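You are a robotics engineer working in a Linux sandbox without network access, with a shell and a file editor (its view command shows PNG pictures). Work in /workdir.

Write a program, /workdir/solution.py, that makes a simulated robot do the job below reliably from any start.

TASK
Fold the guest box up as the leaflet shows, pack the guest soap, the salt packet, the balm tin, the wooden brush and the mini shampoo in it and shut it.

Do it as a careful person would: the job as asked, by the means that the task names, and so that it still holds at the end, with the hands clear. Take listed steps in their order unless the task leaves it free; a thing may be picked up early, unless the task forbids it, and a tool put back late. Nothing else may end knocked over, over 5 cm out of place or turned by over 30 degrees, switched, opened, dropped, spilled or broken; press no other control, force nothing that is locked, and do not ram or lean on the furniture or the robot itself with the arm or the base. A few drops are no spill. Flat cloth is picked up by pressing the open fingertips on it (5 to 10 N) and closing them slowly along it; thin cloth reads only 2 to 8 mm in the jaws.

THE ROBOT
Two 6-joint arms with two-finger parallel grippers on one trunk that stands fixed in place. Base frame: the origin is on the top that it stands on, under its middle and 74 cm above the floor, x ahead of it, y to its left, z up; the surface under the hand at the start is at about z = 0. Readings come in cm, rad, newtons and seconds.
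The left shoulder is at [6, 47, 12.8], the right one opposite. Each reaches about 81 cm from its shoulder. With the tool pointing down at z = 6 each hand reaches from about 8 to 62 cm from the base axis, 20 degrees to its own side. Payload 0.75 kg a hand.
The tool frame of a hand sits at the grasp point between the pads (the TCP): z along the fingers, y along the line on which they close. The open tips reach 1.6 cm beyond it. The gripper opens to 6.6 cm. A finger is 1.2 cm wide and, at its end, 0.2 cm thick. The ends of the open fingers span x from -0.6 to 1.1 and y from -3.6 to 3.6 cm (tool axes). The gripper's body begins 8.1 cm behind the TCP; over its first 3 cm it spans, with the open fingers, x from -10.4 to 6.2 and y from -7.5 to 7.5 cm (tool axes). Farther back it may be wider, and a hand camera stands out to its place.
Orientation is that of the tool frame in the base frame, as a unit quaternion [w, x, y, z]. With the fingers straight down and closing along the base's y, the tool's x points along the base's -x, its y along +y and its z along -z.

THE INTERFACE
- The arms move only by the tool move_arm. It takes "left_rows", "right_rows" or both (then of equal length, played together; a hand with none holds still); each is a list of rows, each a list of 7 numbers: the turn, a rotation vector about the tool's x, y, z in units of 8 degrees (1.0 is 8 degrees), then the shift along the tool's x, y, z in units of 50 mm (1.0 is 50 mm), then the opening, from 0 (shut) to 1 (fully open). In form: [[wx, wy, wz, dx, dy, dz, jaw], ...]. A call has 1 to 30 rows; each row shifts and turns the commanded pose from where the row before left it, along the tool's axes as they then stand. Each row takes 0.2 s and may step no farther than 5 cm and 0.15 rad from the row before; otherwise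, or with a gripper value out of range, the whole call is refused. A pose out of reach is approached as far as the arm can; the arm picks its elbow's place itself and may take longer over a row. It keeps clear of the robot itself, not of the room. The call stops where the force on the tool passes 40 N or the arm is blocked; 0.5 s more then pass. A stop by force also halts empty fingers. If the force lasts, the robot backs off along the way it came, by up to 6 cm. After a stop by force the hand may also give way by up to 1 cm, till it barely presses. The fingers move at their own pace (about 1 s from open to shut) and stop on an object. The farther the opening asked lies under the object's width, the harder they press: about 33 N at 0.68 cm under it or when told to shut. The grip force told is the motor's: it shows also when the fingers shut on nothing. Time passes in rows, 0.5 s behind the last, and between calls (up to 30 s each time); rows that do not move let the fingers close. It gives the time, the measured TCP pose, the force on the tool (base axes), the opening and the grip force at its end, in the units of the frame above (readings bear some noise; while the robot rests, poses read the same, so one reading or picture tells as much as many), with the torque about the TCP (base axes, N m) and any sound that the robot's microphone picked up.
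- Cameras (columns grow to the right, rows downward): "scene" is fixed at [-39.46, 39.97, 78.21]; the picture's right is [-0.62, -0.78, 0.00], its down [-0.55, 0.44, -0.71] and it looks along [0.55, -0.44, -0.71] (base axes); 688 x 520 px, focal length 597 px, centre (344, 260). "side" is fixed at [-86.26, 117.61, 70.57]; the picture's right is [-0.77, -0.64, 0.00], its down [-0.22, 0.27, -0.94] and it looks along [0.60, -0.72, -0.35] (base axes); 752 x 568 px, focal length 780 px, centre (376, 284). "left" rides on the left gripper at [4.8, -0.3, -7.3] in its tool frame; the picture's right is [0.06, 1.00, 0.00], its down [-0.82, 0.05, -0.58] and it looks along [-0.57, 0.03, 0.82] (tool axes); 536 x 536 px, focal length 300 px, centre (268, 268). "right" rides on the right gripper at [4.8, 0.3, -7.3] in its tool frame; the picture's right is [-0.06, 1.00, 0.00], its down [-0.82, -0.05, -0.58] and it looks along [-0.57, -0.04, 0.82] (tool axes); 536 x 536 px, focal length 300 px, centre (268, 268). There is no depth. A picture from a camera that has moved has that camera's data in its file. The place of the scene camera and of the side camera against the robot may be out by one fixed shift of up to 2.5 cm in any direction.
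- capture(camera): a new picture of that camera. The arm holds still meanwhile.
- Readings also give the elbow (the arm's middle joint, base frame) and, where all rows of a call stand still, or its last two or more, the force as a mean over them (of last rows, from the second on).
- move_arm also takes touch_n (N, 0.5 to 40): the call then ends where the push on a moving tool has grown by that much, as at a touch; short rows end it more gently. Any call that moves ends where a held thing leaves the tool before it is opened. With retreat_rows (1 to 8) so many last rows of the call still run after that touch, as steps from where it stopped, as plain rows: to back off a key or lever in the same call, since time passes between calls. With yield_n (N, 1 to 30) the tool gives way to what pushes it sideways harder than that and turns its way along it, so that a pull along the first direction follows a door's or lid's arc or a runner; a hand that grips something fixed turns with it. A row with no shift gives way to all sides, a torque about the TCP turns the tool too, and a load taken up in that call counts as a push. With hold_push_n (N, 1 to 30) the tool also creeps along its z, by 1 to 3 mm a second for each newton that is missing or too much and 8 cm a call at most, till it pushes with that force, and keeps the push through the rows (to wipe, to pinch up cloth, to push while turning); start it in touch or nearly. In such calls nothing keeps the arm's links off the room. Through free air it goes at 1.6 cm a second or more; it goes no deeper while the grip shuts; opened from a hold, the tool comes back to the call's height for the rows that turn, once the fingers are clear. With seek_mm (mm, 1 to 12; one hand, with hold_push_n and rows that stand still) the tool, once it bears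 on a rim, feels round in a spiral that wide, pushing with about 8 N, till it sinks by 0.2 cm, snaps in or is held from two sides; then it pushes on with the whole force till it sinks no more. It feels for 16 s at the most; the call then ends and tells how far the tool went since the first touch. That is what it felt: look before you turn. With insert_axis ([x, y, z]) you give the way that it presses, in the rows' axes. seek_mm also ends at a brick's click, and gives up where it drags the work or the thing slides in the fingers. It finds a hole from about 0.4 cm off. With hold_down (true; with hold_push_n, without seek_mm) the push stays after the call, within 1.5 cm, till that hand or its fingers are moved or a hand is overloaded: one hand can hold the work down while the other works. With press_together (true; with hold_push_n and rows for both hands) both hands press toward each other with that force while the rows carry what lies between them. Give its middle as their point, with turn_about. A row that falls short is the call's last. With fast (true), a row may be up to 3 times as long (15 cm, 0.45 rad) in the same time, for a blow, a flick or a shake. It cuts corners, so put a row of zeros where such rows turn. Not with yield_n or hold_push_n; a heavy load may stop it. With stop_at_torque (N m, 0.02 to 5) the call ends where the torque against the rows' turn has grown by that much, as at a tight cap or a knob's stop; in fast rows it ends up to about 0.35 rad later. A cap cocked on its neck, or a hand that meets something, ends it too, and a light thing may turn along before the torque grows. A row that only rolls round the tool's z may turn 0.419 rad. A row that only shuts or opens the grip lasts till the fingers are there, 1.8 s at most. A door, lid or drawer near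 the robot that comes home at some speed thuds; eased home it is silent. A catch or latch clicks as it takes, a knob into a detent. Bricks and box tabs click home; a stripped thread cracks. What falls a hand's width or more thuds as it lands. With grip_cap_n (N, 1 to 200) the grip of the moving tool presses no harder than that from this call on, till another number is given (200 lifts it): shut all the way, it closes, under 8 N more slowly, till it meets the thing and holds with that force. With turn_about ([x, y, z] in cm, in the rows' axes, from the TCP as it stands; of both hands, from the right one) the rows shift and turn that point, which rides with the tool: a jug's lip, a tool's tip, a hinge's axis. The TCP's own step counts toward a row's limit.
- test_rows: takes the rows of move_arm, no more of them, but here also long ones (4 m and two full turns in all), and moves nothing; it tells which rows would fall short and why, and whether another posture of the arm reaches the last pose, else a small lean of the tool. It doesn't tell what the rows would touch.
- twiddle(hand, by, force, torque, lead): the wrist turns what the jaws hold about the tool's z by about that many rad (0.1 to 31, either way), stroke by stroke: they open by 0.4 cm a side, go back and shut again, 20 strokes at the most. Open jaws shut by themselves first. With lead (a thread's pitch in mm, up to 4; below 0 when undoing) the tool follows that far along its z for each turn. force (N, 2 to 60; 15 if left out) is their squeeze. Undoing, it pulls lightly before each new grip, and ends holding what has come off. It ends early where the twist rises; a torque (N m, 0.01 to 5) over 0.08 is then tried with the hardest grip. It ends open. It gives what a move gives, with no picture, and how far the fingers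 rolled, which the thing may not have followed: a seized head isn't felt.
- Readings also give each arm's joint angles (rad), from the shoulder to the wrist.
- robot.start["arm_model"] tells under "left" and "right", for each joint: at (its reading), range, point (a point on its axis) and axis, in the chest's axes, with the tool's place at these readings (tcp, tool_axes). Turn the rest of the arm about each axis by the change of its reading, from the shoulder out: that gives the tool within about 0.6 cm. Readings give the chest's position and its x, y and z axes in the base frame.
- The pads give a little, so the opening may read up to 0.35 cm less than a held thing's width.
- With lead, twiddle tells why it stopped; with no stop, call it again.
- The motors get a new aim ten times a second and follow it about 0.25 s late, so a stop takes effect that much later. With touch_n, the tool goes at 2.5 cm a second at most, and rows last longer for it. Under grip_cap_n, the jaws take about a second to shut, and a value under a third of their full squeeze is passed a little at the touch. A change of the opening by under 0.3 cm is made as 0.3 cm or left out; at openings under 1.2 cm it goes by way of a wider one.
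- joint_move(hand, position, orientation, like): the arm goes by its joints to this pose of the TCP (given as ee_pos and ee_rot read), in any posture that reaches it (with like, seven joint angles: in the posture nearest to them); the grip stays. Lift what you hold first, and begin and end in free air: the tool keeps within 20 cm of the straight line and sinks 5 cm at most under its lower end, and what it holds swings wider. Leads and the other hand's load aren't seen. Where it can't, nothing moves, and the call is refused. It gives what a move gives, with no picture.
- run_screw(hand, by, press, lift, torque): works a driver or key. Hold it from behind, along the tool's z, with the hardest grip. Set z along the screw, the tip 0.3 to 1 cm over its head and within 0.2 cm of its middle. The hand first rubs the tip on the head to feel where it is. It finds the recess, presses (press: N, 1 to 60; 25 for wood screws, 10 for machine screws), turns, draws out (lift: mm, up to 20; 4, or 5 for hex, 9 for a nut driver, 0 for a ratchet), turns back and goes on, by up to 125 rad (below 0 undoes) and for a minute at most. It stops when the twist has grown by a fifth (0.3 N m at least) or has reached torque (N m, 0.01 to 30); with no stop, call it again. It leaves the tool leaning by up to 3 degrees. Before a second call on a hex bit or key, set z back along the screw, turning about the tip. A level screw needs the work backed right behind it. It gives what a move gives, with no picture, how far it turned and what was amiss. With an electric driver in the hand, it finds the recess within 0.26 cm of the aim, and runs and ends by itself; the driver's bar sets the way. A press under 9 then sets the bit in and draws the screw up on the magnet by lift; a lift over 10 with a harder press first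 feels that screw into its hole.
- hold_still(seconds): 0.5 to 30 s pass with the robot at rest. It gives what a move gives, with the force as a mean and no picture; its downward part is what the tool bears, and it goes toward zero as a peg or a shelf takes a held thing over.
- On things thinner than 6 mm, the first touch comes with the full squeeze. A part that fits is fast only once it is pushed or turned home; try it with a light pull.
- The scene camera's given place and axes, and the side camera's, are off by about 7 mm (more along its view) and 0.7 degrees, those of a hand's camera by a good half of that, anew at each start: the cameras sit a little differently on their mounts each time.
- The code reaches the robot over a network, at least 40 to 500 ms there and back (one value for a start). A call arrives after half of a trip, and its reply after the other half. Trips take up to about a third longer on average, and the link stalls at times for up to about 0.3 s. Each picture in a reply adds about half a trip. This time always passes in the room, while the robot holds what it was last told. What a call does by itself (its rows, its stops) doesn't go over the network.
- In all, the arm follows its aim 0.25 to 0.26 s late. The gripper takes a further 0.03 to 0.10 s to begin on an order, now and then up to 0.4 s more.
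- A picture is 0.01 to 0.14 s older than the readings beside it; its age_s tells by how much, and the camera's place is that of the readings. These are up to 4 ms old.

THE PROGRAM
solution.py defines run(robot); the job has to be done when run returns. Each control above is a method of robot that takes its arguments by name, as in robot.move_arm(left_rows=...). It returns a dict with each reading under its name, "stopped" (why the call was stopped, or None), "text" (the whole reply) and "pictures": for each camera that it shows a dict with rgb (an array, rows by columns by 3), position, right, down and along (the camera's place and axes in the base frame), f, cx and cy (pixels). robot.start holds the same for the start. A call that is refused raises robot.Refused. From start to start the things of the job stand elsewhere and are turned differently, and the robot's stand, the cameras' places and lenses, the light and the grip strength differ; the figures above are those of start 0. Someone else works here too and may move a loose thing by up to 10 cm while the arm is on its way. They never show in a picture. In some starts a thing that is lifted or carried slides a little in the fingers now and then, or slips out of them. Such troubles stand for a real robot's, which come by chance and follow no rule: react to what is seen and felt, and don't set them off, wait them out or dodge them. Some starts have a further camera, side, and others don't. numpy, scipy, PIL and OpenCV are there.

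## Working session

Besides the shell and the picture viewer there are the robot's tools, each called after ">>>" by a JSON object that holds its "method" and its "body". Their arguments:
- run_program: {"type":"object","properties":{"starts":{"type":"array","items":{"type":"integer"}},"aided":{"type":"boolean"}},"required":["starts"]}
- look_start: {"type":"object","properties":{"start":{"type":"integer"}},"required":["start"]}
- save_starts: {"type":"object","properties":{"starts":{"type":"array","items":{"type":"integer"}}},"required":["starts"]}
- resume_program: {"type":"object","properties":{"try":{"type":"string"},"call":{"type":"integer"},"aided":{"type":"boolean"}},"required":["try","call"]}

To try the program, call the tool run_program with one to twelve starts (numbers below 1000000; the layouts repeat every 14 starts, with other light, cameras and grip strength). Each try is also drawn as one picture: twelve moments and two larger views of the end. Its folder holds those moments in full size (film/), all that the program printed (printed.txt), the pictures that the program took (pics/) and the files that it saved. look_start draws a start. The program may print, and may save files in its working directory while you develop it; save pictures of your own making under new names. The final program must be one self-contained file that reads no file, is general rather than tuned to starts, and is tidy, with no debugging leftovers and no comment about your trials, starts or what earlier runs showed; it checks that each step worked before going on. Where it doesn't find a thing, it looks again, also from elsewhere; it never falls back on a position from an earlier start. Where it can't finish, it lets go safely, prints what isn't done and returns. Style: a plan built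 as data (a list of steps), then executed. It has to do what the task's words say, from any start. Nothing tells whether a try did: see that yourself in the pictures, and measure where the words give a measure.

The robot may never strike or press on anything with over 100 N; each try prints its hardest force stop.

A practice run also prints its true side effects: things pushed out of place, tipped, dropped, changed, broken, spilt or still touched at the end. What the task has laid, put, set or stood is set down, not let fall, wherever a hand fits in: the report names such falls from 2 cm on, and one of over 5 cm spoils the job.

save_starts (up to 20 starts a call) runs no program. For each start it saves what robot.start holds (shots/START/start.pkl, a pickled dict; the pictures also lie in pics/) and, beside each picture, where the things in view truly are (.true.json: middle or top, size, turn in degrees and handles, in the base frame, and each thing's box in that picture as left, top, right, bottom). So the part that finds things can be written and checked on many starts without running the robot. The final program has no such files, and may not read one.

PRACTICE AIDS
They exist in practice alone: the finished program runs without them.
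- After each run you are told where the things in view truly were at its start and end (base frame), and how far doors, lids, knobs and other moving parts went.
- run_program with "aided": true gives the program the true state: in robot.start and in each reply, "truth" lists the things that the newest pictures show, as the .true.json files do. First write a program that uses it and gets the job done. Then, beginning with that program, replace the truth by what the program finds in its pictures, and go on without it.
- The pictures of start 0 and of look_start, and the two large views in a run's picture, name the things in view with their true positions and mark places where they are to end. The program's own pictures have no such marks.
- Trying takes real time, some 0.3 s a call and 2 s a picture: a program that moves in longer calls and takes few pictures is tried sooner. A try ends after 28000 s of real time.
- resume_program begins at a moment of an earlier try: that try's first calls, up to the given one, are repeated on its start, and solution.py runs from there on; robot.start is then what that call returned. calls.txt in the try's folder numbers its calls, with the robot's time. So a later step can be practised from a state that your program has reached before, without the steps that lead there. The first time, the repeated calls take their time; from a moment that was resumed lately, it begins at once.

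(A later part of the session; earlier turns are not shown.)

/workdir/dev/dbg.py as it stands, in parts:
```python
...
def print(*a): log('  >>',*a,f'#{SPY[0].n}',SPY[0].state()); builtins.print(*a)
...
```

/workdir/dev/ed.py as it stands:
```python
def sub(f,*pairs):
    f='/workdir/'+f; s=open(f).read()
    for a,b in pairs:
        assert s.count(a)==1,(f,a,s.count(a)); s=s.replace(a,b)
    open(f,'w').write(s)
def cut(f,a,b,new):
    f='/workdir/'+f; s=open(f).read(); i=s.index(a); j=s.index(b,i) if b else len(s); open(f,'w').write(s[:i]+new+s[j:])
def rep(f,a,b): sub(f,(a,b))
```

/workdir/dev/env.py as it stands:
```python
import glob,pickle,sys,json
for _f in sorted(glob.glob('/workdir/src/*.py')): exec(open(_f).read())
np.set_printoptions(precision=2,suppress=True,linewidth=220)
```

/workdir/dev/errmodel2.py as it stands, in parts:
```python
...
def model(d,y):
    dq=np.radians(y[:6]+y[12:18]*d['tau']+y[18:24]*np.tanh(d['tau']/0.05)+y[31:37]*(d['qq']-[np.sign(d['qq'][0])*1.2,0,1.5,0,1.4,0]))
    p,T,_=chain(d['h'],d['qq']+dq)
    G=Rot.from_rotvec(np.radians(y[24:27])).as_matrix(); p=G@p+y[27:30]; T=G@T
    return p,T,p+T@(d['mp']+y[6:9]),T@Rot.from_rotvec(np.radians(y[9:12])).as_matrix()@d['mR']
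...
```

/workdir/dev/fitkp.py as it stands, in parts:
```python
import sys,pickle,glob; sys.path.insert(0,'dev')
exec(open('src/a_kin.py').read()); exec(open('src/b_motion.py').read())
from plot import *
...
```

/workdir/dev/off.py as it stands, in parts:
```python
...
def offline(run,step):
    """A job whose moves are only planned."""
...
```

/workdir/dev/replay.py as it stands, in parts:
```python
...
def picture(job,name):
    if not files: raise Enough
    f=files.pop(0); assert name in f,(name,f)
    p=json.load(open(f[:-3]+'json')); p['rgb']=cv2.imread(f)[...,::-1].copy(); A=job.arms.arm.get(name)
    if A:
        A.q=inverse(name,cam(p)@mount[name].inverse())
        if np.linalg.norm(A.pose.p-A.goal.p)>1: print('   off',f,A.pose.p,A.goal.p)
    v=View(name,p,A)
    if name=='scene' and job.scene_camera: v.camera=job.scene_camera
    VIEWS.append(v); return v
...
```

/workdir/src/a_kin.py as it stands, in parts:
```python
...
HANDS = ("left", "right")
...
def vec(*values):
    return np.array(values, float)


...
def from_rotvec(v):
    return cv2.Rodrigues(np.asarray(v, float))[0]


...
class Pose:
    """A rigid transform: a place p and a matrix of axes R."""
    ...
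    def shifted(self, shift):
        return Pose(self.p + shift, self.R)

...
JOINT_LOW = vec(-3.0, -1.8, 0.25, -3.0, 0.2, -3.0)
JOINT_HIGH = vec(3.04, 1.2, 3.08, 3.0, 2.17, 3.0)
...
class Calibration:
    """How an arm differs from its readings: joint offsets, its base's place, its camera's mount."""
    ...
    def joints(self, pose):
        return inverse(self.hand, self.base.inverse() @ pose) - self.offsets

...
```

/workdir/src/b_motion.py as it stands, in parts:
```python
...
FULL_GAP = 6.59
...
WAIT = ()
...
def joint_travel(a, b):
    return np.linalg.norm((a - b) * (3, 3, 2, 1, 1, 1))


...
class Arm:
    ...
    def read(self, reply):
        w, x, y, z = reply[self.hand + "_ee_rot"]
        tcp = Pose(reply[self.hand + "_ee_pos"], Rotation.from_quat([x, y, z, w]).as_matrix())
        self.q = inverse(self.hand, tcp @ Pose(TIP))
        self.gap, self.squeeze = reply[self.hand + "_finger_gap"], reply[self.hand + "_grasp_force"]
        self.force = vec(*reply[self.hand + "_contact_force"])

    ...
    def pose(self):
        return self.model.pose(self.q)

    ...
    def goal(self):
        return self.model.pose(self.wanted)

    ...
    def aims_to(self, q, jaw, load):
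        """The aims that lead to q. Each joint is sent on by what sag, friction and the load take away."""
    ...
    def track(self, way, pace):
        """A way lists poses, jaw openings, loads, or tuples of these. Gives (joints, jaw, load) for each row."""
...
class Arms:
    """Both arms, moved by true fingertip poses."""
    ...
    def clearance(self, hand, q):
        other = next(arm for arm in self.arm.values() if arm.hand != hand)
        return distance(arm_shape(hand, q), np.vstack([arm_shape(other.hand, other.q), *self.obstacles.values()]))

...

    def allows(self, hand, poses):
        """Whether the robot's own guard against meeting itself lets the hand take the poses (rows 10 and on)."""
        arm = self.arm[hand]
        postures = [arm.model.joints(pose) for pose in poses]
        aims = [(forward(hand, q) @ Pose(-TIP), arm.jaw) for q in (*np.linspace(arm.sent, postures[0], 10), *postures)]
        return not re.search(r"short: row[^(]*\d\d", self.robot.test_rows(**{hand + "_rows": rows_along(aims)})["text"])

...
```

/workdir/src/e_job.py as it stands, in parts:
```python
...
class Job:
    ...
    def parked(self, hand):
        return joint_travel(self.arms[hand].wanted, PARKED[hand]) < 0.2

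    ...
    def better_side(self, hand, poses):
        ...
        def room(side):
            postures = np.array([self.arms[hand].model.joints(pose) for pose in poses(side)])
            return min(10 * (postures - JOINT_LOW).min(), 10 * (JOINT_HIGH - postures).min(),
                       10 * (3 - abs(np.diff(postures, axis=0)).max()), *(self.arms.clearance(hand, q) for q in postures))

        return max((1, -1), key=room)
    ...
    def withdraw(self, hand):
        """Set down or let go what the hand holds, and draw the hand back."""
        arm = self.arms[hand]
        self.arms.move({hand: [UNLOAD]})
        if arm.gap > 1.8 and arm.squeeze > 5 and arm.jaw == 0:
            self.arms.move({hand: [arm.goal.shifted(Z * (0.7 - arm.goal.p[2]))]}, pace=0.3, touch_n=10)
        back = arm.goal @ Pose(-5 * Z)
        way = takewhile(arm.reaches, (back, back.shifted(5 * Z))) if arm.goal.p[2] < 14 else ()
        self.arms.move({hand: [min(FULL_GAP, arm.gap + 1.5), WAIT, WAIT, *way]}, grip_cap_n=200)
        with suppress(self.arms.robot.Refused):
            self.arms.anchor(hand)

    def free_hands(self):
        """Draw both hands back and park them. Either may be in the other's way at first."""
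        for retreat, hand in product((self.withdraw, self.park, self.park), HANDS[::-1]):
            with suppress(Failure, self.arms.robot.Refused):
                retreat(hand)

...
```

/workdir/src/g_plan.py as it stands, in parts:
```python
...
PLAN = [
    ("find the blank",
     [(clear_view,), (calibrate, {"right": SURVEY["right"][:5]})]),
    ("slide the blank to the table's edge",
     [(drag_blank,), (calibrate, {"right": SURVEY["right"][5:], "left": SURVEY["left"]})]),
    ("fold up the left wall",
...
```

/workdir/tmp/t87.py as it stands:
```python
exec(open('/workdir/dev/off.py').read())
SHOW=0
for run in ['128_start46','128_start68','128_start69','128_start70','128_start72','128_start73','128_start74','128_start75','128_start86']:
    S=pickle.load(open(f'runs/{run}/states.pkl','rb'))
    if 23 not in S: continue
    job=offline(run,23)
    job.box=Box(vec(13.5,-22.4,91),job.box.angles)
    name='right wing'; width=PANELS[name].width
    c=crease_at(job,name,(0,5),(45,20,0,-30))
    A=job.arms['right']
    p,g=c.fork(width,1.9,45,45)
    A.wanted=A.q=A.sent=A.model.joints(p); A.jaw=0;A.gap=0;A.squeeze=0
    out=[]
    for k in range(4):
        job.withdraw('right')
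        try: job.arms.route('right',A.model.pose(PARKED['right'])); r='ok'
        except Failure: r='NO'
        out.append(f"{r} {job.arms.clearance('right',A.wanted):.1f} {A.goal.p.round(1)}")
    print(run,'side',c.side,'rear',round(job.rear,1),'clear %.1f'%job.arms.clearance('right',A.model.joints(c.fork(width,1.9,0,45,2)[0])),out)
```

```bash
cd /workdir && cat src/f_steps2.py
```

```text
# ---------------------------------------------------------------- packing

SPOTS = [(16, 24), (32, -44), (36, 26), (22, -56), (22, 4), (2, 22), (28, 44), (50, 24), (46, -44), (13, -15), (24, -28),
         (0, -30), (48, 46), (0, 8)]
SEEN = 0.48                             # a match above this is the thing itself
STILL_SEEN = 0.35                       # and this is enough at the very spot where it is known to have been


def look_down(job, spot, height):
    """Gives the hand on the spot's side of the table, and its TopView from over the spot."""
    hand, other = HANDS if spot[1] > -7 else HANDS[::-1]
    if np.linalg.norm(job.arms[other].goal.p[:2] - spot) < 35:
        job.park(other)
    return hand, TopView(job.view_from(hand, (*spot, height), (*spot, 1)))


def locate(job, thing, last_seen=()):
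    """Search for a thing. Gives a hand that is now over it, and its place as that hand sees it."""
    searched = []

    def likely_spots():
        yield from last_seen
        for _ in range(2):
            for spot in [None] * bool(job.overview) + [spot for spot in SPOTS if spot not in job.overview]:
                if spot:
                    job.overview[spot] = look_down(job, spot, 37)[1]
                place, match = thing.find(job.overview.values(), apart_from=searched)
                if match > 0.38:
                    yield place[:2]
            job.overview.clear()
            searched.clear()

    for spot in likely_spots():
        for _ in range(3):
            hand, top = look_down(job, spot, 23)
            place, match = thing.find([top], spot, 14)
            if match > SEEN and np.linalg.norm(place[:2] - spot) < 3:
                return hand, place
            if match <= SEEN and any(np.array_equal(spot, known) for known in last_seen):
                unmoved, faint = thing.find([top], spot, 0.5)
                if faint > STILL_SEEN and np.linalg.norm(unmoved[:2] - spot) < 0.5:
                    return hand, unmoved
            searched.append(spot)
            if match < 0.4 or np.linalg.norm(place[:2] - spot) < 1:
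                break
            spot = place[:2]
    raise Failure(f"the {thing.name} is not to be seen")


def grips(job, hand, thing, lying, goal):
    """Pairs of fingertip poses for taking a thing and setting it down that have room, the handiest first."""
    arms, found = job.arms, []
    tilts = (15, 25, 8) if hand == "left" else (0, 15, -15, 25)
    leans = (0, 10, -10) if thing.wide else (0, 10, -10, 18, -18)
    for lean, tilt, yaw in product(leans, tilts, range(0, 360, 20 if thing.round else 180)):
        tool = Pose(0.55 * Z, axes(-Z * cos(tilt) - X * sin(tilt), X))
        put = (goal @ on_table(0, 0, 0 if hand == "left" else 180) @ tool).shifted(CARD * Z)
        lift = max(0, (thing.width / 2 + 0.8) * sin(abs(lean)) - 0.3)
        take = (lying @ on_table(0, 0, yaw) @ hinged(0.8 * Z, X, lean) @ tool).shifted(lift * Z)
        if all(arms.free(hand, pose, 0.6) for pose in (take, take.shifted(8 * Z), put)):
            q = arms[hand].model.joints(take)
            by_wall = max(0, (arm_shape(hand, q) @ (1, 0, 0, 1)).max() - (job.rear + TABLE_DEPTH - 14))
            slant = 0.4 * abs(lean) + 0.15 * abs(tilt - tilts[0])
            found.append((slant + abs(q[5]) + by_wall - min(3, arms.clearance(hand, q)), take, put))
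    return [(take, put) for _, take, put in sorted(found, key=lambda grip: grip[0])]


def allowed_grip(job, hand, thing, lying, goal):
    """The first grip that the robot allows with a margin, which grows with each failed attempt."""
    inward = (0.4 + job.attempt / 2) * unit((SHOULDER[hand] - lying.p) * (1, 1, 0))
    return next(((take, put) for take, put in grips(job, hand, thing, lying, goal)
                 if job.arms.allows(hand, [take.shifted(inward + z * Z) for z in range(9, -1, -1)])), None)


def sliding_poses(job, hand, point, slide):
    """The fingertip poses at a point that leave the arm room all along a slide, the handiest first."""
    arms, arm = job.arms, job.arms[hand]
    shifts = [7 * Z, *np.linspace(0, slide, 7), slide + 7 * Z]
    sides = [turn(Z, yaw) @ X for yaw in range(0, 360, 10)]
    for tilt in range(0, 51, 5):
        # The hand may lean only toward its camera, which lifts the long side of its body over what stands near.
        poses = [Pose(point, axes(-Z * cos(tilt) - side * sin(tilt), side)) for side in sides]
        for pose in sorted(poses, key=lambda pose: -arms.clearance(hand, arm.model.joints(pose))):
            way = [pose.shifted(shift) for shift in shifts]
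            if (all(arms.free(hand, station, 1.6 + job.attempt / 5) for station in way)
                    and np.ptp([arm.model.joints(station) for station in way], axis=0).max() < 3 and arms.allows(hand, way)):
                yield pose


def nudge(job, hand, thing, lying, goal):
    """Slide a thing under a fingertip to where the hand can take it; a narrow one only lengthwise, lest it tip."""
    for length, way in product((4, 7, 10, 13), range(0, 360, 30 if thing.wide else 180)):
        end = lying @ Pose(turn(Z, way) @ X * length)
        slide = (length + 1) * unit(end.p - lying.p)
        if np.all((end.p > TABLE[0] + 5)[:2] & (end.p < TABLE[2] - 5)[:2]) and allowed_grip(job, hand, thing, end, goal):
            for top in sliding_poses(job, hand, lying.p + 2.3 * Z, slide):
                job.fly(hand, top.shifted(7 * Z), 0.0)
                top = top.shifted(Z * (touch_down(job, hand, top) - 0.35))
                job.move(hand, top, top.shifted(slide), top.shifted(slide + 7 * Z), pace=0.8)
                return [end.p[:2]]
    raise Failure(f"there is no room to take the {thing.name}")


def carry(job, hand, thing, lying, take, put, confirmed):
    """Bring a thing into the box, if it still lies where it was seen. Gives the spots at which it may be afterward."""
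    arm = job.arms[hand]

    def held():
        return abs(arm.gap - thing.width) < 0.9

    job.fly(hand, take.shifted(8 * Z), FULL_GAP)
    job.move(hand, take.shifted(4.5 * Z))
    place, match = thing.find([TopView(job.picture(hand))], lying.p[:2], 4)
    moved = np.linalg.norm(place[:2] - lying.p[:2]) > 1
    if moved and match > SEEN or not confirmed and (moved or match < 0.25):
        return [lying.p[:2]]
    job.move(hand, (take.shifted(2.5 * Z), min(FULL_GAP, thing.width + 1.8)), take, WAIT, 0.0, WAIT, WAIT, pace=0.6)
    if not held():
        job.move(hand, FULL_GAP, WAIT, take.shifted(8 * Z))
        return [lying.p[:2]]
    job.move(hand, take.shifted(2 * Z), take.shifted(8 * Z))
    job.fly(hand, put.shifted(7.5 * Z))
    if not held():
        return np.linspace(put.p[:2], take.p[:2], 4)
    job.move(hand, put.shifted(2.5 * Z), WAIT)
    if held() and not job.arms.move({hand: [put, WAIT]}, pace=0.5):
        job.arms.anchor(hand)
    job.move(hand, arm.gap + 0.8, WAIT, arm.goal.shifted(Z), put.shifted(9 * Z))
    return [put.p[:2]]


def pack(job, thing, slot):
    """Lay a thing at its slot in the box, lengthwise along the front wall."""
    goal, last_seen = job.box.pose @ Pose((*slot, 0)), ()
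    for _ in range(7):
        hand, place = locate(job, thing, last_seen)
        askew = 0 if thing.round else abs(wrap(place[2] - job.box.place[2], 180))
        if max(np.linalg.norm(place[:2] - goal.p[:2]) / 1.2, askew / 15) < 1 + job.attempt / 2:
            return
        job.park(HANDS[hand == "left"])
        lying = on_table(*place)
        grip = allowed_grip(job, hand, thing, lying, goal)
        confirmed = any(np.linalg.norm(place[:2] - spot) < 0.7 for spot in last_seen)
        last_seen = carry(job, hand, thing, lying, *grip, confirmed) if grip else nudge(job, hand, thing, lying, goal)
    raise Failure(f"the {thing.name} does not stay in its place")
```

```bash
cd /workdir && cat > tmp/dead.py <<'E'
import sys,collections
exec(open('/workdir/dev/off.py').read())
SHOW=0
job=offline('128_start69',34); T=[]
def move(s,ways,pace=3.0,**k):
    for h,w in ways.items():
        A=s[h]
        for st in A.track(w,pace):
            A.aims_to(*st); A.q=A.wanted; T.append((ACT[0],h,{a:s[a].wanted for a in HANDS})); LOW.append(s.clearance(h,A.q))
        A.gap=max(A.jaw,0.2)
    return True
Arms.move=move; ACT=['']; LOW=[]
def touch_down(job,hand,pose,force=5): job.move(hand,pose); return 0
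Job.picture=lambda *a:None; fit_box=lambda v,b,*a,**k:b
for f,*a in PLAN[-1][1]: ACT[0]=f.__name__; f(job,*a)
sets=[(T[:],{h:job.arms[h].model.values for h in HANDS},job.arms.obstacles),pickle.load(open('tmp/trail_129_start90.pkl','rb'))]
part=int(sys.argv[1]); bad=collections.Counter(); n=0; tight=collections.Counter()
for trail,values,obst in sets:
    job.arms.obstacles=obst; last=None; i=0
    for act,h,Q in trail:
        if last is not None and sum(joint_travel(Q[a],last[a]) for a in HANDS)<0.45: continue
        last=Q; i+=1
        if i%2!=part: continue
        for a in HANDS:
            A=job.arms[a]; A.model=Calibration(a,values[a]); A.q=A.wanted=A.sent=Q[a]; A.jaw=A.gap=A.squeeze=0
        c0=min(job.arms.clearance(a,Q[a]) for a in HANDS); LOW.clear(); n+=1
        job.free_hands()
        if not all(map(job.parked,HANDS)): bad[act]+=1; print(act,[(a,job.arms[a].model.pose(Q[a]).p,job.arms[a].goal.p) for a in HANDS if not job.parked(a)])
        if min(LOW)<min(c0-0.6,0.3): tight[act]+=1
print(n,'dead',dict(bad),'tight',dict(tight))
E
time ( python tmp/dead.py 0 > tmp/d0.txt 2>&1 & python tmp/dead.py 1 > tmp/d1.txt 2>&1; wait ); tail -n 25 tmp/d0.txt tmp/d1.txt
```

```text
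==> tmp/d0.txt <==
23 start_fold [('right', array([-14.69,  -9.41,   1.26]), array([-14.65,  -6.55,  10.36]))]
324 dead {'23 start_fold': 1} tight {'12 square_up': 1, '23 start_fold': 2, '24 square_up': 1, '27 square_up': 2}

==> tmp/d1.txt <==
23 start_fold [('right', array([-14.68,  -8.69,   3.9 ]), array([-14.65,  -6.58,  13.43]))]
23 start_fold [('right', array([-14.73, -11.88,   2.38]), array([-14.69,  -9.38,  11.71]))]
324 dead {'23 start_fold': 2} tight {'23 start_fold': 3, '24 square_up': 1, '27 square_up': 1}
real	0m41.647s
user	1m19.657s
sys	0m0.251s
```

```bash
cd /workdir && cat > tmp/e.py <<'E'
exec(open('dev/ed.py').read())
rep('src/b_motion.py','''    def allows(self, hand, poses):''','''    def room(self, hand, pose):
        """How far the arm is from what stands around it and from its joints' ends; 0.1 rad counts as 1 cm."""
        q = self.arm[hand].model.joints(pose)
        return min(10 * (q - JOINT_LOW).min(), 10 * (JOINT_HIGH - q).min(), self.clearance(hand, q))

    def way_out(self, hand):
        """A way back along the fingers and then up into free air. The hand turns where it is short of room."""
        def ease(pose):
            return min(2.0, self.room(hand, pose))

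        here = self.arm[hand].goal
        if here.p[2] > 14:
            return []
        way = [max((here @ Pose(-5 * Z), here), key=ease)]
        while way[-1].p[2] < 12:
            turns = (from_rotvec(0.09 * vec(*spin)) for spin in sorted(product((0, 1, -1), repeat=3), key=np.linalg.norm))
            way.append(max((Pose(way[-1].p + 1.5 * Z, R @ way[-1].R) for R in turns), key=ease))
        return list(takewhile(self.arm[hand].reaches, way))

    def allows(self, hand, poses):''')
rep('src/e_job.py','''            postures = np.array([self.arms[hand].model.joints(pose) for pose in poses(side)])
            return min(10 * (postures - JOINT_LOW).min(), 10 * (JOINT_HIGH - postures).min(),
                       10 * (3 - abs(np.diff(postures, axis=0)).max()), *(self.arms.clearance(hand, q) for q in postures))
''','''            jump = abs(np.diff([self.arms[hand].model.joints(pose) for pose in poses(side)], axis=0)).max()
            return min(10 * (3 - jump), *(self.arms.room(hand, pose) for pose in poses(side)))
''')
rep('src/e_job.py','''        back = arm.goal @ Pose(-5 * Z)
        way = takewhile(arm.reaches, (back, back.shifted(5 * Z))) if arm.goal.p[2] < 14 else ()
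        self.arms.move({hand: [min(FULL_GAP, arm.gap + 1.5), WAIT, WAIT, *way]}, grip_cap_n=200)
''','''        self.arms.move({hand: [min(FULL_GAP, arm.gap + 1.5), WAIT, WAIT, *self.arms.way_out(hand)]}, grip_cap_n=200)
''')
E
python tmp/e.py; ( python tmp/dead.py 0 > tmp/d0.txt 2>&1 & python tmp/dead.py 1 > tmp/d1.txt 2>&1; wait ); tail -n 25 tmp/d0.txt tmp/d1.txt; python tmp/t87.py | cut -c1-150
```

```text
==> tmp/d0.txt <==
23 start_fold [('right', array([-14.69,  -9.41,   1.26]), array([-14.69,  -9.41,  13.26]))]
324 dead {'23 start_fold': 1} tight {}

==> tmp/d1.txt <==
324 dead {} tight {}
128_start46 side -1 rear -9.0 clear 2.9 ['NO 2.2 [-14.7 -11.9  12.5]', 'NO 2.2 [-14.7 -11.9  12.5]', 'NO 2.2 [-14.7 -11.9  12.5]', 'NO 2.2 [-14.7 -11.
128_start69 side -1 rear -8.6 clear 2.4 ['ok 2.5 [-14.7 -11.9  12.5]', 'ok 2.5 [-14.7 -11.9  12.5]', 'ok 2.5 [-14.7 -11.9  12.5]', 'ok 2.5 [-14.7 -11.
128_start70 side -1 rear -9.9 clear 3.6 ['ok 2.6 [-14.7 -11.9  12.5]', 'ok 2.6 [-14.7 -11.9  12.5]', 'ok 2.6 [-14.7 -11.9  12.5]', 'ok 2.6 [-14.7 -11.
128_start72 side -1 rear -8.4 clear 2.5 ['ok 2.5 [-14.7 -11.9  12.5]', 'ok 2.5 [-14.7 -11.9  12.5]', 'ok 2.5 [-14.7 -11.9  12.5]', 'ok 2.5 [-14.7 -11.
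128_start73 side -1 rear -8.9 clear 2.4 ['ok 2.5 [-14.7 -11.9  12.5]', 'ok 2.5 [-14.7 -11.9  12.5]', 'ok 2.5 [-14.7 -11.9  12.5]', 'ok 2.5 [-14.7 -11.
128_start74 side -1 rear -8.9 clear 2.8 ['NO 2.0 [-14.7 -11.9  12.5]', 'NO 2.0 [-14.7 -11.9  12.5]', 'NO 2.0 [-14.7 -11.9  12.5]', 'NO 2.0 [-14.7 -11.
128_start75 side -1 rear -9.2 clear 3.9 ['NO 2.0 [-14.7 -11.9  12.5]', 'NO 2.0 [-14.7 -11.9  12.5]', 'NO 2.0 [-14.7 -11.9  12.5]', 'NO 2.0 [-14.7 -11.
128_start86 side -1 rear -8.5 clear 2.4 ['ok 2.5 [-14.7 -11.9  12.5]', 'ok 2.5 [-14.7 -11.9  12.5]', 'ok 2.5 [-14.7 -11.9  12.5]', 'ok 2.5 [-14.7 -11.
```

```bash
cd /workdir && cat > tmp/e.py <<'E'
exec(open('dev/ed.py').read())
rep('src/b_motion.py','''into free air. The hand turns where it is short of room."""''','''into free air. As it rises, the hand turns to gain room."""''')
rep('src/b_motion.py','''min(2.0, self.room(hand, pose))''','''min(max(2.0, pose.p[2] / 2), self.room(hand, pose))''')
E
python tmp/e.py; sed -i 's/<0.45: continue/<(0.1 if "start_fold" in act else 0.45): continue/' tmp/dead.py; ( python tmp/dead.py 0 > tmp/d0.txt 2>&1 & python tmp/dead.py 1 > tmp/d1.txt 2>&1; wait ); tail -n 25 tmp/d0.txt tmp/d1.txt; python tmp/t87.py | cut -c1-150
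```

```text
==> tmp/d0.txt <==
409 dead {} tight {}

==> tmp/d1.txt <==
409 dead {} tight {}
128_start46 side -1 rear -9.0 clear 2.9 ['ok 6.8 [-14.7 -11.9  12.5]', 'ok 6.8 [-14.7 -11.9  12.5]', 'ok 6.8 [-14.7 -11.9  12.5]', 'ok 6.8 [-14.7 -11.
128_start69 side -1 rear -8.6 clear 2.4 ['ok 7.0 [-14.7 -11.9  12.5]', 'ok 7.0 [-14.7 -11.9  12.5]', 'ok 7.0 [-14.7 -11.9  12.5]', 'ok 7.0 [-14.7 -11.
128_start70 side -1 rear -9.9 clear 3.6 ['ok 5.3 [-14.7 -11.9  12.5]', 'ok 5.3 [-14.7 -11.9  12.5]', 'ok 5.3 [-14.7 -11.9  12.5]', 'ok 5.3 [-14.7 -11.
128_start72 side -1 rear -8.4 clear 2.5 ['ok 7.2 [-14.7 -11.9  12.5]', 'ok 7.2 [-14.7 -11.9  12.5]', 'ok 7.2 [-14.7 -11.9  12.5]', 'ok 7.2 [-14.7 -11.
128_start73 side -1 rear -8.9 clear 2.4 ['ok 6.0 [-14.7 -11.9  12.5]', 'ok 6.0 [-14.7 -11.9  12.5]', 'ok 6.0 [-14.7 -11.9  12.5]', 'ok 6.0 [-14.7 -11.
128_start74 side -1 rear -8.9 clear 2.8 ['ok 5.1 [-14.7 -11.9  12.5]', 'ok 5.1 [-14.7 -11.9  12.5]', 'ok 5.1 [-14.7 -11.9  12.5]', 'ok 5.1 [-14.7 -11.
128_start75 side -1 rear -9.2 clear 3.9 ['ok 5.1 [-14.7 -11.9  12.5]', 'ok 5.1 [-14.7 -11.9  12.5]', 'ok 5.1 [-14.7 -11.9  12.5]', 'ok 5.1 [-14.7 -11.
128_start86 side -1 rear -8.5 clear 2.4 ['ok 7.2 [-14.7 -11.9  12.5]', 'ok 7.2 [-14.7 -11.9  12.5]', 'ok 7.2 [-14.7 -11.9  12.5]', 'ok 7.2 [-14.7 -11.
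```

```bash
cd /workdir && cat > tmp/x87.py <<'E'
FRAMES[23]='right wing'
_jm=Job.move
def _split(job,hand,*way,**k):
    if len(way)==12 and VERBOSE:
        for w in way[:-3]:
            _jm(job,hand,w,**k); t=job.arms.robot.T.get('guest box right lid wing'); log('      wing',t and (t['centre'],t['now']))
        way=way[-3:]
    _jm(job,hand,*way,**k)
Job.move=_split
E
dev/mk 129_start87:23 --last 24 --loud 23 -x tmp/x87.py
```

```text
resume 129_start87 call 251 [708.4]
```

>>> {"method": "resume_program", "body": {"try": "129_start87", "call": 251, "aided": true}}

```text
start 87: the program ran to its end; ended at 805 s after 39 calls; force stops 1, the hardest at 40 N; side effects: none; picture: runs/131_start87/film.png
truly, at the start (base frame, cm): guest box middle [13.0, -17.2, 0.2], turned 10.0 degrees; guest soap middle [29.5, -39.2, 1.1], turned -18.0 degrees; guest box inside top [13.0, -17.0, 0.3], turned 10.0 degrees; salt packet middle [21.0, 25.8, 1.1], turned -44.0 degrees; balm tin middle [28.0, -47.7, 1.0], turned -97.0 degrees; wooden brush middle [9.6, 29.0, 1.1], turned -165.0 degrees; mini shampoo middle [20.7, 35.8, 1.1], turned -94.0 degrees; guest box leaflet middle [42.9, -9.6, 13.3], turned -96.0 degrees; guest box right back ear middle [23.1, -3.4, 0.2], turned to 0.0 degrees (shut 90.0, open 0.0); guest box right lid wing middle [20.0, 7.9, 0.2], turned to 0.0 degrees (shut 90.0, open 0.0); guest box right side middle [25.1, -15.0, 0.2], turned to 0.0 degrees (shut 90.0, open 0.0); guest box right front ear middle [27.2, -26.6, 0.2], turned to -0.0 degrees (shut 90.0, open 0.0); guest box lid middle [8.9, 5.6, 0.2], turned to 0.0 degrees (shut 90.0, open 0.0); guest box back wall middle [10.9, -5.5, 0.2], turned to -0.0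 degrees (shut 90.0, open 0.0); guest box wall top middle [15.6, -31.7, 0.2], turned to -0.0 degrees (shut 90.0, open 0.0); guest box inner wall middle [16.1, -34.6, 0.2], turned to -0.0 degrees (shut 90.0, open 0.0)
truly, at the end (base frame, cm): guest box middle [13.9, -24.1, 0.2], turned 90.0 degrees; guest soap middle [29.5, -39.2, 1.1], turned -18.0 degrees; guest box inside top [13.7, -24.1, 0.3], turned 90.0 degrees; salt packet middle [21.0, 25.8, 1.1], turned -44.0 degrees; balm tin middle [28.0, -47.7, 1.0], turned -97.0 degrees; wooden brush middle [9.6, 29.0, 1.1], turned -165.0 degrees; mini shampoo middle [20.7, 35.8, 1.1], turned -94.0 degrees; guest box right lid wing middle [-9.6, -15.0, 2.2], turned to 93.0 degrees (shut 90.0, open 0.0); guest box right back ear middle [5.1, -17.4, 2.8], turned to 90.8 degrees (shut 90.0, open 0.0); guest box lid middle [-9.2, -24.1, 0.2], turned to -0.1 degrees (shut 90.0, open 0.0); guest box back wall middle [2.1, -24.1, 0.2], turned to 0.0 degrees (shut 90.0, open 0.0); guest box lid flap middle [-20.1, -24.1, 0.1], turned to 0.1 degrees (shut 90.0, open 0.0); guest box left back ear middle [5.1, -30.9, 2.8], turned to 90.1 degrees (shut 90.0, open 0.0); guest box right side middle [13.9, -14.4, 2.8], turned to 89.5 degrees (shut 90.0, open 0.0); guest box left lid wing middle [-9.6, -35.4, 0.2], turned to 1.0 degrees (shut 90.0, open 0.0); guest box left side middle [13.9, -33.8, 2.8], turned to 89.5 degrees (shut 90.0, open 0.0)
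truly, parts that move: guest box right back ear turns from 90 (shut) to 0 (open) degrees: 0 at the start, -30.5 to 154.7 on the way, 90.8 at the end; guest box right lid wing turns from 90 (shut) to 0 (open) degrees: 0 at the start, 0 to 160.6 on the way, 93 at the end; guest box right side turns from 90 (shut) to 0 (open) degrees: 0 at the start, 0 to 149 on the way, 89.5 at the end; guest box right front ear turns from 90 (shut) to 0 (open) degrees: -0 at the start, -30.1 to 151.4 on the way, 89.6 at the end; guest box lid turns from 90 (shut) to 0 (open) degrees: 0 at the start, -1.5 to 0 on the way, -0.1 at the end; guest box back wall turns from 90 (shut) to 0 (open) degrees: -0 at the start, -1.2 to 2.7 on the way, 0 at the end; guest box wall top turns from 90 (shut) to 0 (open) degrees: -0 at the start, -0 to 98.4 on the way, 91.3 at the end; guest box inner wall turns from 90 (shut) to 0 (open) degrees: -0 at the start, -0 to 110.5 on the way, 87.9 at the end
```

```bash
cd /workdir && cat runs/130*/log.txt | cut -c1-180
```

```text
cat: 'runs/130*/log.txt': No such file or directory
```

```bash
cd /workdir && cat runs/131*/log.txt | cut -c1-180
```

```text
  #254 r at 4.5 4.8 9.0 err -0.0 -0.2 -0.0 F -4 -1 1 gap 4.3 0 | 13.5 -22.1 89.7 LBE=90 LS=90 RBE=91 RS=90
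  #255 r at 4.6 5.0 1.9 err 0.1 0.0 -0.1 F -5 -2 -0 gap 4.3 0 | 13.5 -22.1 89.7 
      wing ([-9.8, -10.5, 0.2], 0.3)
  #256 r at 2.3 5.0 -0.8 err -0.0 0.0 -0.2 F -6 -3 -0 gap 4.3 0 | 13.5 -22.1 89.7 
      wing ([-9.8, -10.5, 0.2], 0.3)
  #257 r at 2.3 5.0 -0.9 err -0.0 -0.0 -0.2 F -5 -2 0 gap 3.3 0 | 13.5 -22.1 89.7 
      wing ([-9.8, -10.5, 0.2], 0.3)
  #258 r at 2.4 5.0 -0.9 err 0.0 -0.0 -0.2 F -6 -2 1 gap 2.3 0 | 13.5 -22.0 89.3 
      wing ([-9.8, -10.5, 0.2], 0.3)
   !! #259 ['stopped in row 1 (right hand): the held thing left the tool; the commanded pose is now the measured one']
  #260 l at 44.9 -26.3 36.5 err 0.2 0.2 -0.1 F -0 0 -1 gap 0.0 25 | 13.6 -22.0 89.5 RW=6
  #261 r at 2.6 5.0 -0.2 err 0.1 0.0 -0.0 F -5 -2 0 gap 1.72 2 | 13.6 -21.9 89.7 tilt 1 
      wing ([-9.8, -10.4, 0.6], 5.9)
   !! #262 ['stopped in row 1 (right hand): the held thing left the tool; the commanded pose is now the measured one']
  #263 l at 44.9 -26.3 36.6 err 0.2 0.2 -0.0 F -0 -0 -0 gap 0.0 26 | 13.6 -21.7 90.3 tilt 1 RW=12
  #264 r at 2.7 5.1 0.6 err 0.2 0.1 0.2 F 0 0 -2 gap 1.3 1 | 13.6 -21.7 90.3 tilt 1 
      wing ([-9.9, -10.5, 1.2], 12.0)
  #265 r at 2.4 5.0 0.7 err -0.0 0.0 -0.2 F 6 2 -1 gap 0.97 5 | 13.7 -21.9 90.3 tilt 1 RW=18
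      wing ([-9.8, -10.9, 1.2], 18.4)
  #266 r at 2.1 4.9 1.4 err -0.1 -0.1 0.0 F 5 1 1 gap 0.22 33 | 13.8 -21.8 90.1 L=-2 RW=41
      wing ([-9.7, -11.0, 1.5], 40.6)
  #267 r at 1.9 5.0 1.8 err 0.1 -0.0 -0.1 F 7 2 -0 gap 0.2 33 | 13.8 -21.8 90.3 tilt 1 
      wing ([-9.8, -11.2, 1.8], 41.6)
  #268 r at 1.9 5.0 1.8 err 0.0 -0.0 -0.0 F 6 2 -0 gap 0.2 33 | 13.8 -21.8 90.3 tilt 1 
  #269 r at -1.3 5.1 2.1 err -0.0 0.1 -0.2 F 2 2 0 gap 0.2 32 | 13.5 -22.6 88.8 tilt 1 RW=118
  #271 r at 1.1 5.0 10.0 err -0.1 -0.0 0.0 F 0 1 -2 gap 3.49 0 | 13.6 -22.2 89.7 RW=69
  #272 r at -0.4 3.7 16.0 err -0.1 0.1 0.1 F -1 0 -3 gap 6.58 0 | 13.6 -22.2 89.7 
23 #274 start_fold right wing d -0.33 0.59 -0.89  | 13.6 -22.2 89.7 
24 #290 square_up right wing d -0.27 0.65 -0.35  | 13.9 -24.1 89.9 L=-0 RW=93
```

```bash
cd /workdir && echo "FRAMES[23]='right wing'" > tmp/x87b.py && dev/mk 129_start87:23 --last 23 --loud 23 -x tmp/x87b.py
```

```text
resume 129_start87 call 251 [708.4]
```

>>> {"method": "resume_program", "body": {"try": "129_start87", "call": 251, "aided": true}}

```text
start 87: the program ran to its end; ended at 740 s after 10 calls; force stops 0; side effects: none; picture: runs/132_start87/film.png
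truly, at the start (base frame, cm): guest box middle [13.0, -17.2, 0.2], turned 10.0 degrees; guest soap middle [29.5, -39.2, 1.1], turned -18.0 degrees; guest box inside top [13.0, -17.0, 0.3], turned 10.0 degrees; salt packet middle [21.0, 25.8, 1.1], turned -44.0 degrees; balm tin middle [28.0, -47.7, 1.0], turned -97.0 degrees; wooden brush middle [9.6, 29.0, 1.1], turned -165.0 degrees; mini shampoo middle [20.7, 35.8, 1.1], turned -94.0 degrees; guest box leaflet middle [42.9, -9.6, 13.3], turned -96.0 degrees; guest box right back ear middle [23.1, -3.4, 0.2], turned to 0.0 degrees (shut 90.0, open 0.0); guest box right lid wing middle [20.0, 7.9, 0.2], turned to 0.0 degrees (shut 90.0, open 0.0); guest box right side middle [25.1, -15.0, 0.2], turned to 0.0 degrees (shut 90.0, open 0.0); guest box right front ear middle [27.2, -26.6, 0.2], turned to -0.0 degrees (shut 90.0, open 0.0); guest box lid middle [8.9, 5.6, 0.2], turned to 0.0 degrees (shut 90.0, open 0.0); guest box back wall middle [10.9, -5.5, 0.2], turned to -0.0 degrees (shut 90.0, open 0.0); guest box wall top middle [15.6, -31.7, 0.2], turned to -0.0 degrees (shut 90.0, open 0.0); guest box inner wall middle [16.1, -34.6, 0.2], turned to -0.0 degrees (shut 90.0, open 0.0)
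truly, at the end (base frame, cm): guest box middle [13.7, -22.2, 0.2], turned 90.0 degrees; guest soap middle [29.5, -39.2, 1.1], turned -18.0 degrees; guest box inside top [13.5, -22.2, 0.3], turned 90.0 degrees; salt packet middle [21.0, 25.8, 1.1], turned -44.0 degrees; balm tin middle [28.0, -47.7, 1.0], turned -97.0 degrees; wooden brush middle [9.6, 29.0, 1.1], turned -165.0 degrees; mini shampoo middle [20.7, 35.8, 1.1], turned -94.0 degrees; guest box right lid wing middle [-9.8, -12.2, 2.1], turned to 69.0 degrees (shut 90.0, open 0.0); guest box lid middle [-9.4, -22.1, 0.1], turned to -0.7 degrees (shut 90.0, open 0.0); guest box lid flap middle [-20.3, -22.1, 0.1], turned to 0.1 degrees (shut 90.0, open 0.0); guest box right back ear middle [4.9, -15.4, 2.9], turned to 90.9 degrees (shut 90.0, open 0.0); guest box back wall middle [1.9, -22.2, 0.2], turned to 0.0 degrees (shut 90.0, open 0.0); guest box left lid wing middle [-9.8, -33.4, 0.2], turned to 1.4 degrees (shut 90.0, open 0.0); guest box left back ear middle [4.8, -28.9, 2.9], turned to 90.2 degrees (shut 90.0, open 0.0); guest box right side middle [13.7, -12.5, 2.8], turned to 89.6 degrees (shut 90.0, open 0.0); guest box left side middle [13.6, -31.9, 2.8], turned to 89.6 degrees (shut 90.0, open 0.0)
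truly, parts that move: guest box right back ear turns from 90 (shut) to 0 (open) degrees: 0 at the start, 0 to 90.9 on the way, 90.9 at the end; guest box right lid wing turns from 90 (shut) to 0 (open) degrees: 0 at the start, 0 to 118.5 on the way, 69 at the end; guest box right side turns from 90 (shut) to 0 (open) degrees: 0 at the start, 0 to 89.6 on the way, 89.6 at the end; guest box right front ear turns from 90 (shut) to 0 (open) degrees: -0 at the start, -0 to -0 on the way, -0 at the end; guest box lid turns from 90 (shut) to 0 (open) degrees: 0 at the start, -1.4 to 0 on the way, -0.7 at the end; guest box back wall turns from 90 (shut) to 0 (open) degrees: -0 at the start, -0.6 to -0 on the way, 0 at the end; guest box wall top turns from 90 (shut) to 0 (open) degrees: -0 at the start, -0 to 91.3 on the way, 91.3 at the end; guest box inner wall turns from 90 (shut) to 0 (open) degrees: -0 at the start, -0 to 87.9 on the way, 87.9 at the end
```

```bash
cd /workdir && cat $(ls -d runs/13* | tail -1)/log.txt | cut -c1-180
```

```text
  #254 r at 4.5 4.8 9.0 err 0.0 -0.2 -0.0 F -4 -1 0 gap 4.3 0 | 13.5 -22.1 89.7 LBE=90 LS=90 RBE=91 RS=90
  #255 r at 1.8 5.1 1.7 err -0.0 0.1 -0.1 F 5 1 1 gap 0.21 33 | 13.8 -21.8 90.5 tilt 1 LW=2 L=-1 RW=40
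  #256 r at -1.3 5.0 2.0 err -0.0 -0.0 -0.2 F 2 3 -1 gap 0.2 33 | 13.6 -22.7 88.5 tilt 1 RW=118
  #258 r at 1.3 4.9 9.7 err 0.1 -0.1 -0.2 F 0 -0 -2 gap 3.49 0 | 13.7 -22.2 89.7 RW=69
  #259 r at -0.4 3.7 15.8 err 0.0 0.0 -0.1 F 1 -0 -1 gap 6.58 0 | 13.7 -22.2 89.7 
23 #261 start_fold right wing d -0.34 0.60 -0.87  | 13.7 -22.2 89.7 
```

```bash
cd /workdir && sed -i "s/if np.linalg.norm(A.pose.p-A.goal.p)>1: print('   off',f,A.pose.p,A.goal.p)/print('   off',f[-13:],A.pose.p-A.goal.p,np.degrees(to_rotvec(A.pose.R@A.goal.R.T)))/" dev/replay.py && (python dev/replay.py 129_start91 2>&1 | grep -E "off.*right|prise" > tmp/r91.txt &) ; python dev/replay.py 129_start87 2>&1 | grep -E "off.*right|prise"; grep joint runs/129_start87/calls.txt | head -14 | tr '\n' ';'; sleep 20; cat tmp/r91.txt | head -50
```

```text
   off 009_right.png [ 0.09 -0.06  0.02] [0.26 0.23 0.04]
   off 012_right.png [-0.01  0.07  0.02] [ 0.25 -0.21  0.11]
   off 015_right.png [ 0.2  -0.02 -0.18] [-0.32 -0.13  0.21]
   off 017_right.png [ 0.    0.06 -0.07] [-0.31  0.1  -0.16]
   off 022_right.png [0.11 0.05 0.06] [ 0.16 -0.06 -0.19]
   off 043_right.png [0.1  0.1  0.05] [ 0.56 -0.29  0.32]
   off 047_right.png [ 0.02 -0.04  0.13] [-0.23  0.25  0.08]
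   off 050_right.png [ 0.04 -0.04  0.23] [0.19 0.06 0.29]
   off 072_right.png [0.11 0.07 0.1 ] [ 0.37 -0.06  0.24]
   off 082_right.png [-0.02  0.04  0.09] [0.   0.07 0.2 ]
   off 089_right.png [0.08 0.03 0.04] [ 0.07 -0.17  0.07]
   off 104_right.png [-0.06  0.12  0.33] [1.35 0.56 0.23]
    prise #0 est 3.5 -20.3 6.1 RS=4 LS=78
   off 121_right.png [-0.22  0.26  0.36] [ 1.56  0.19 20.24]
    prise #0 est 1.4 -20.4 5.1 RS=20 LS=78
   off 137_right.png [-0.27  0.25  0.46] [ 1.16  0.13 20.02]
    prise #0 est 0.3 -20.3 4.9 RS=46 LS=78
   off 146_right.png [ 0.06 -0.02  0.49] [ 1.26  0.42 -0.32]
   off 155_right.png [-0.1   0.03  0.38] [1.09 0.56 0.01]
   off 164_right.png [-0.15  0.18  0.55] [1.36 0.37 0.14]
   off 173_right.png [-0.06  0.25  0.52] [1.32 0.26 0.15]
   off 188_right.png [-0.07 -0.08  0.44] [1.11 0.2  0.13]
   off 198_right.png [-0.02  0.33  0.59] [ 1.23  0.44 -0.16]
   off 207_right.png [-0.18  0.1   0.39] [ 1.27  0.63 -0.04]
   off 216_right.png [-0.07 -0.01  0.02] [ 0.87  0.02 -0.  ]
   off 226_right.png [-0.01  0.04  0.55] [ 1.27  0.24 -0.16]
   off 251_right.png [-0.14 -0.01  0.22] [ 1.17 -0.06 -0.11]
   off 276_right.png [-0.25 -0.06  0.2 ] [ 1.36  0.12 -0.22]
   off 286_right.png [-0.08  0.07  0.34] [ 1.18  0.26 -0.17]
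1 1.7 s joint_move;3 6.3 s joint_move;186 542.3 s joint_move;244 687.4 s joint_move;256 724.2 s joint_move;259 727.5 s joint_move;260 728.4 s joint_move;263 731.6 s joint_move;266 734.8 s joint_move;267 735.7 s joint_move;270 738.9 s joint_move;273 742.1 s joint_move;274 743.0 s joint_move;277 746.2 s joint_move;
```

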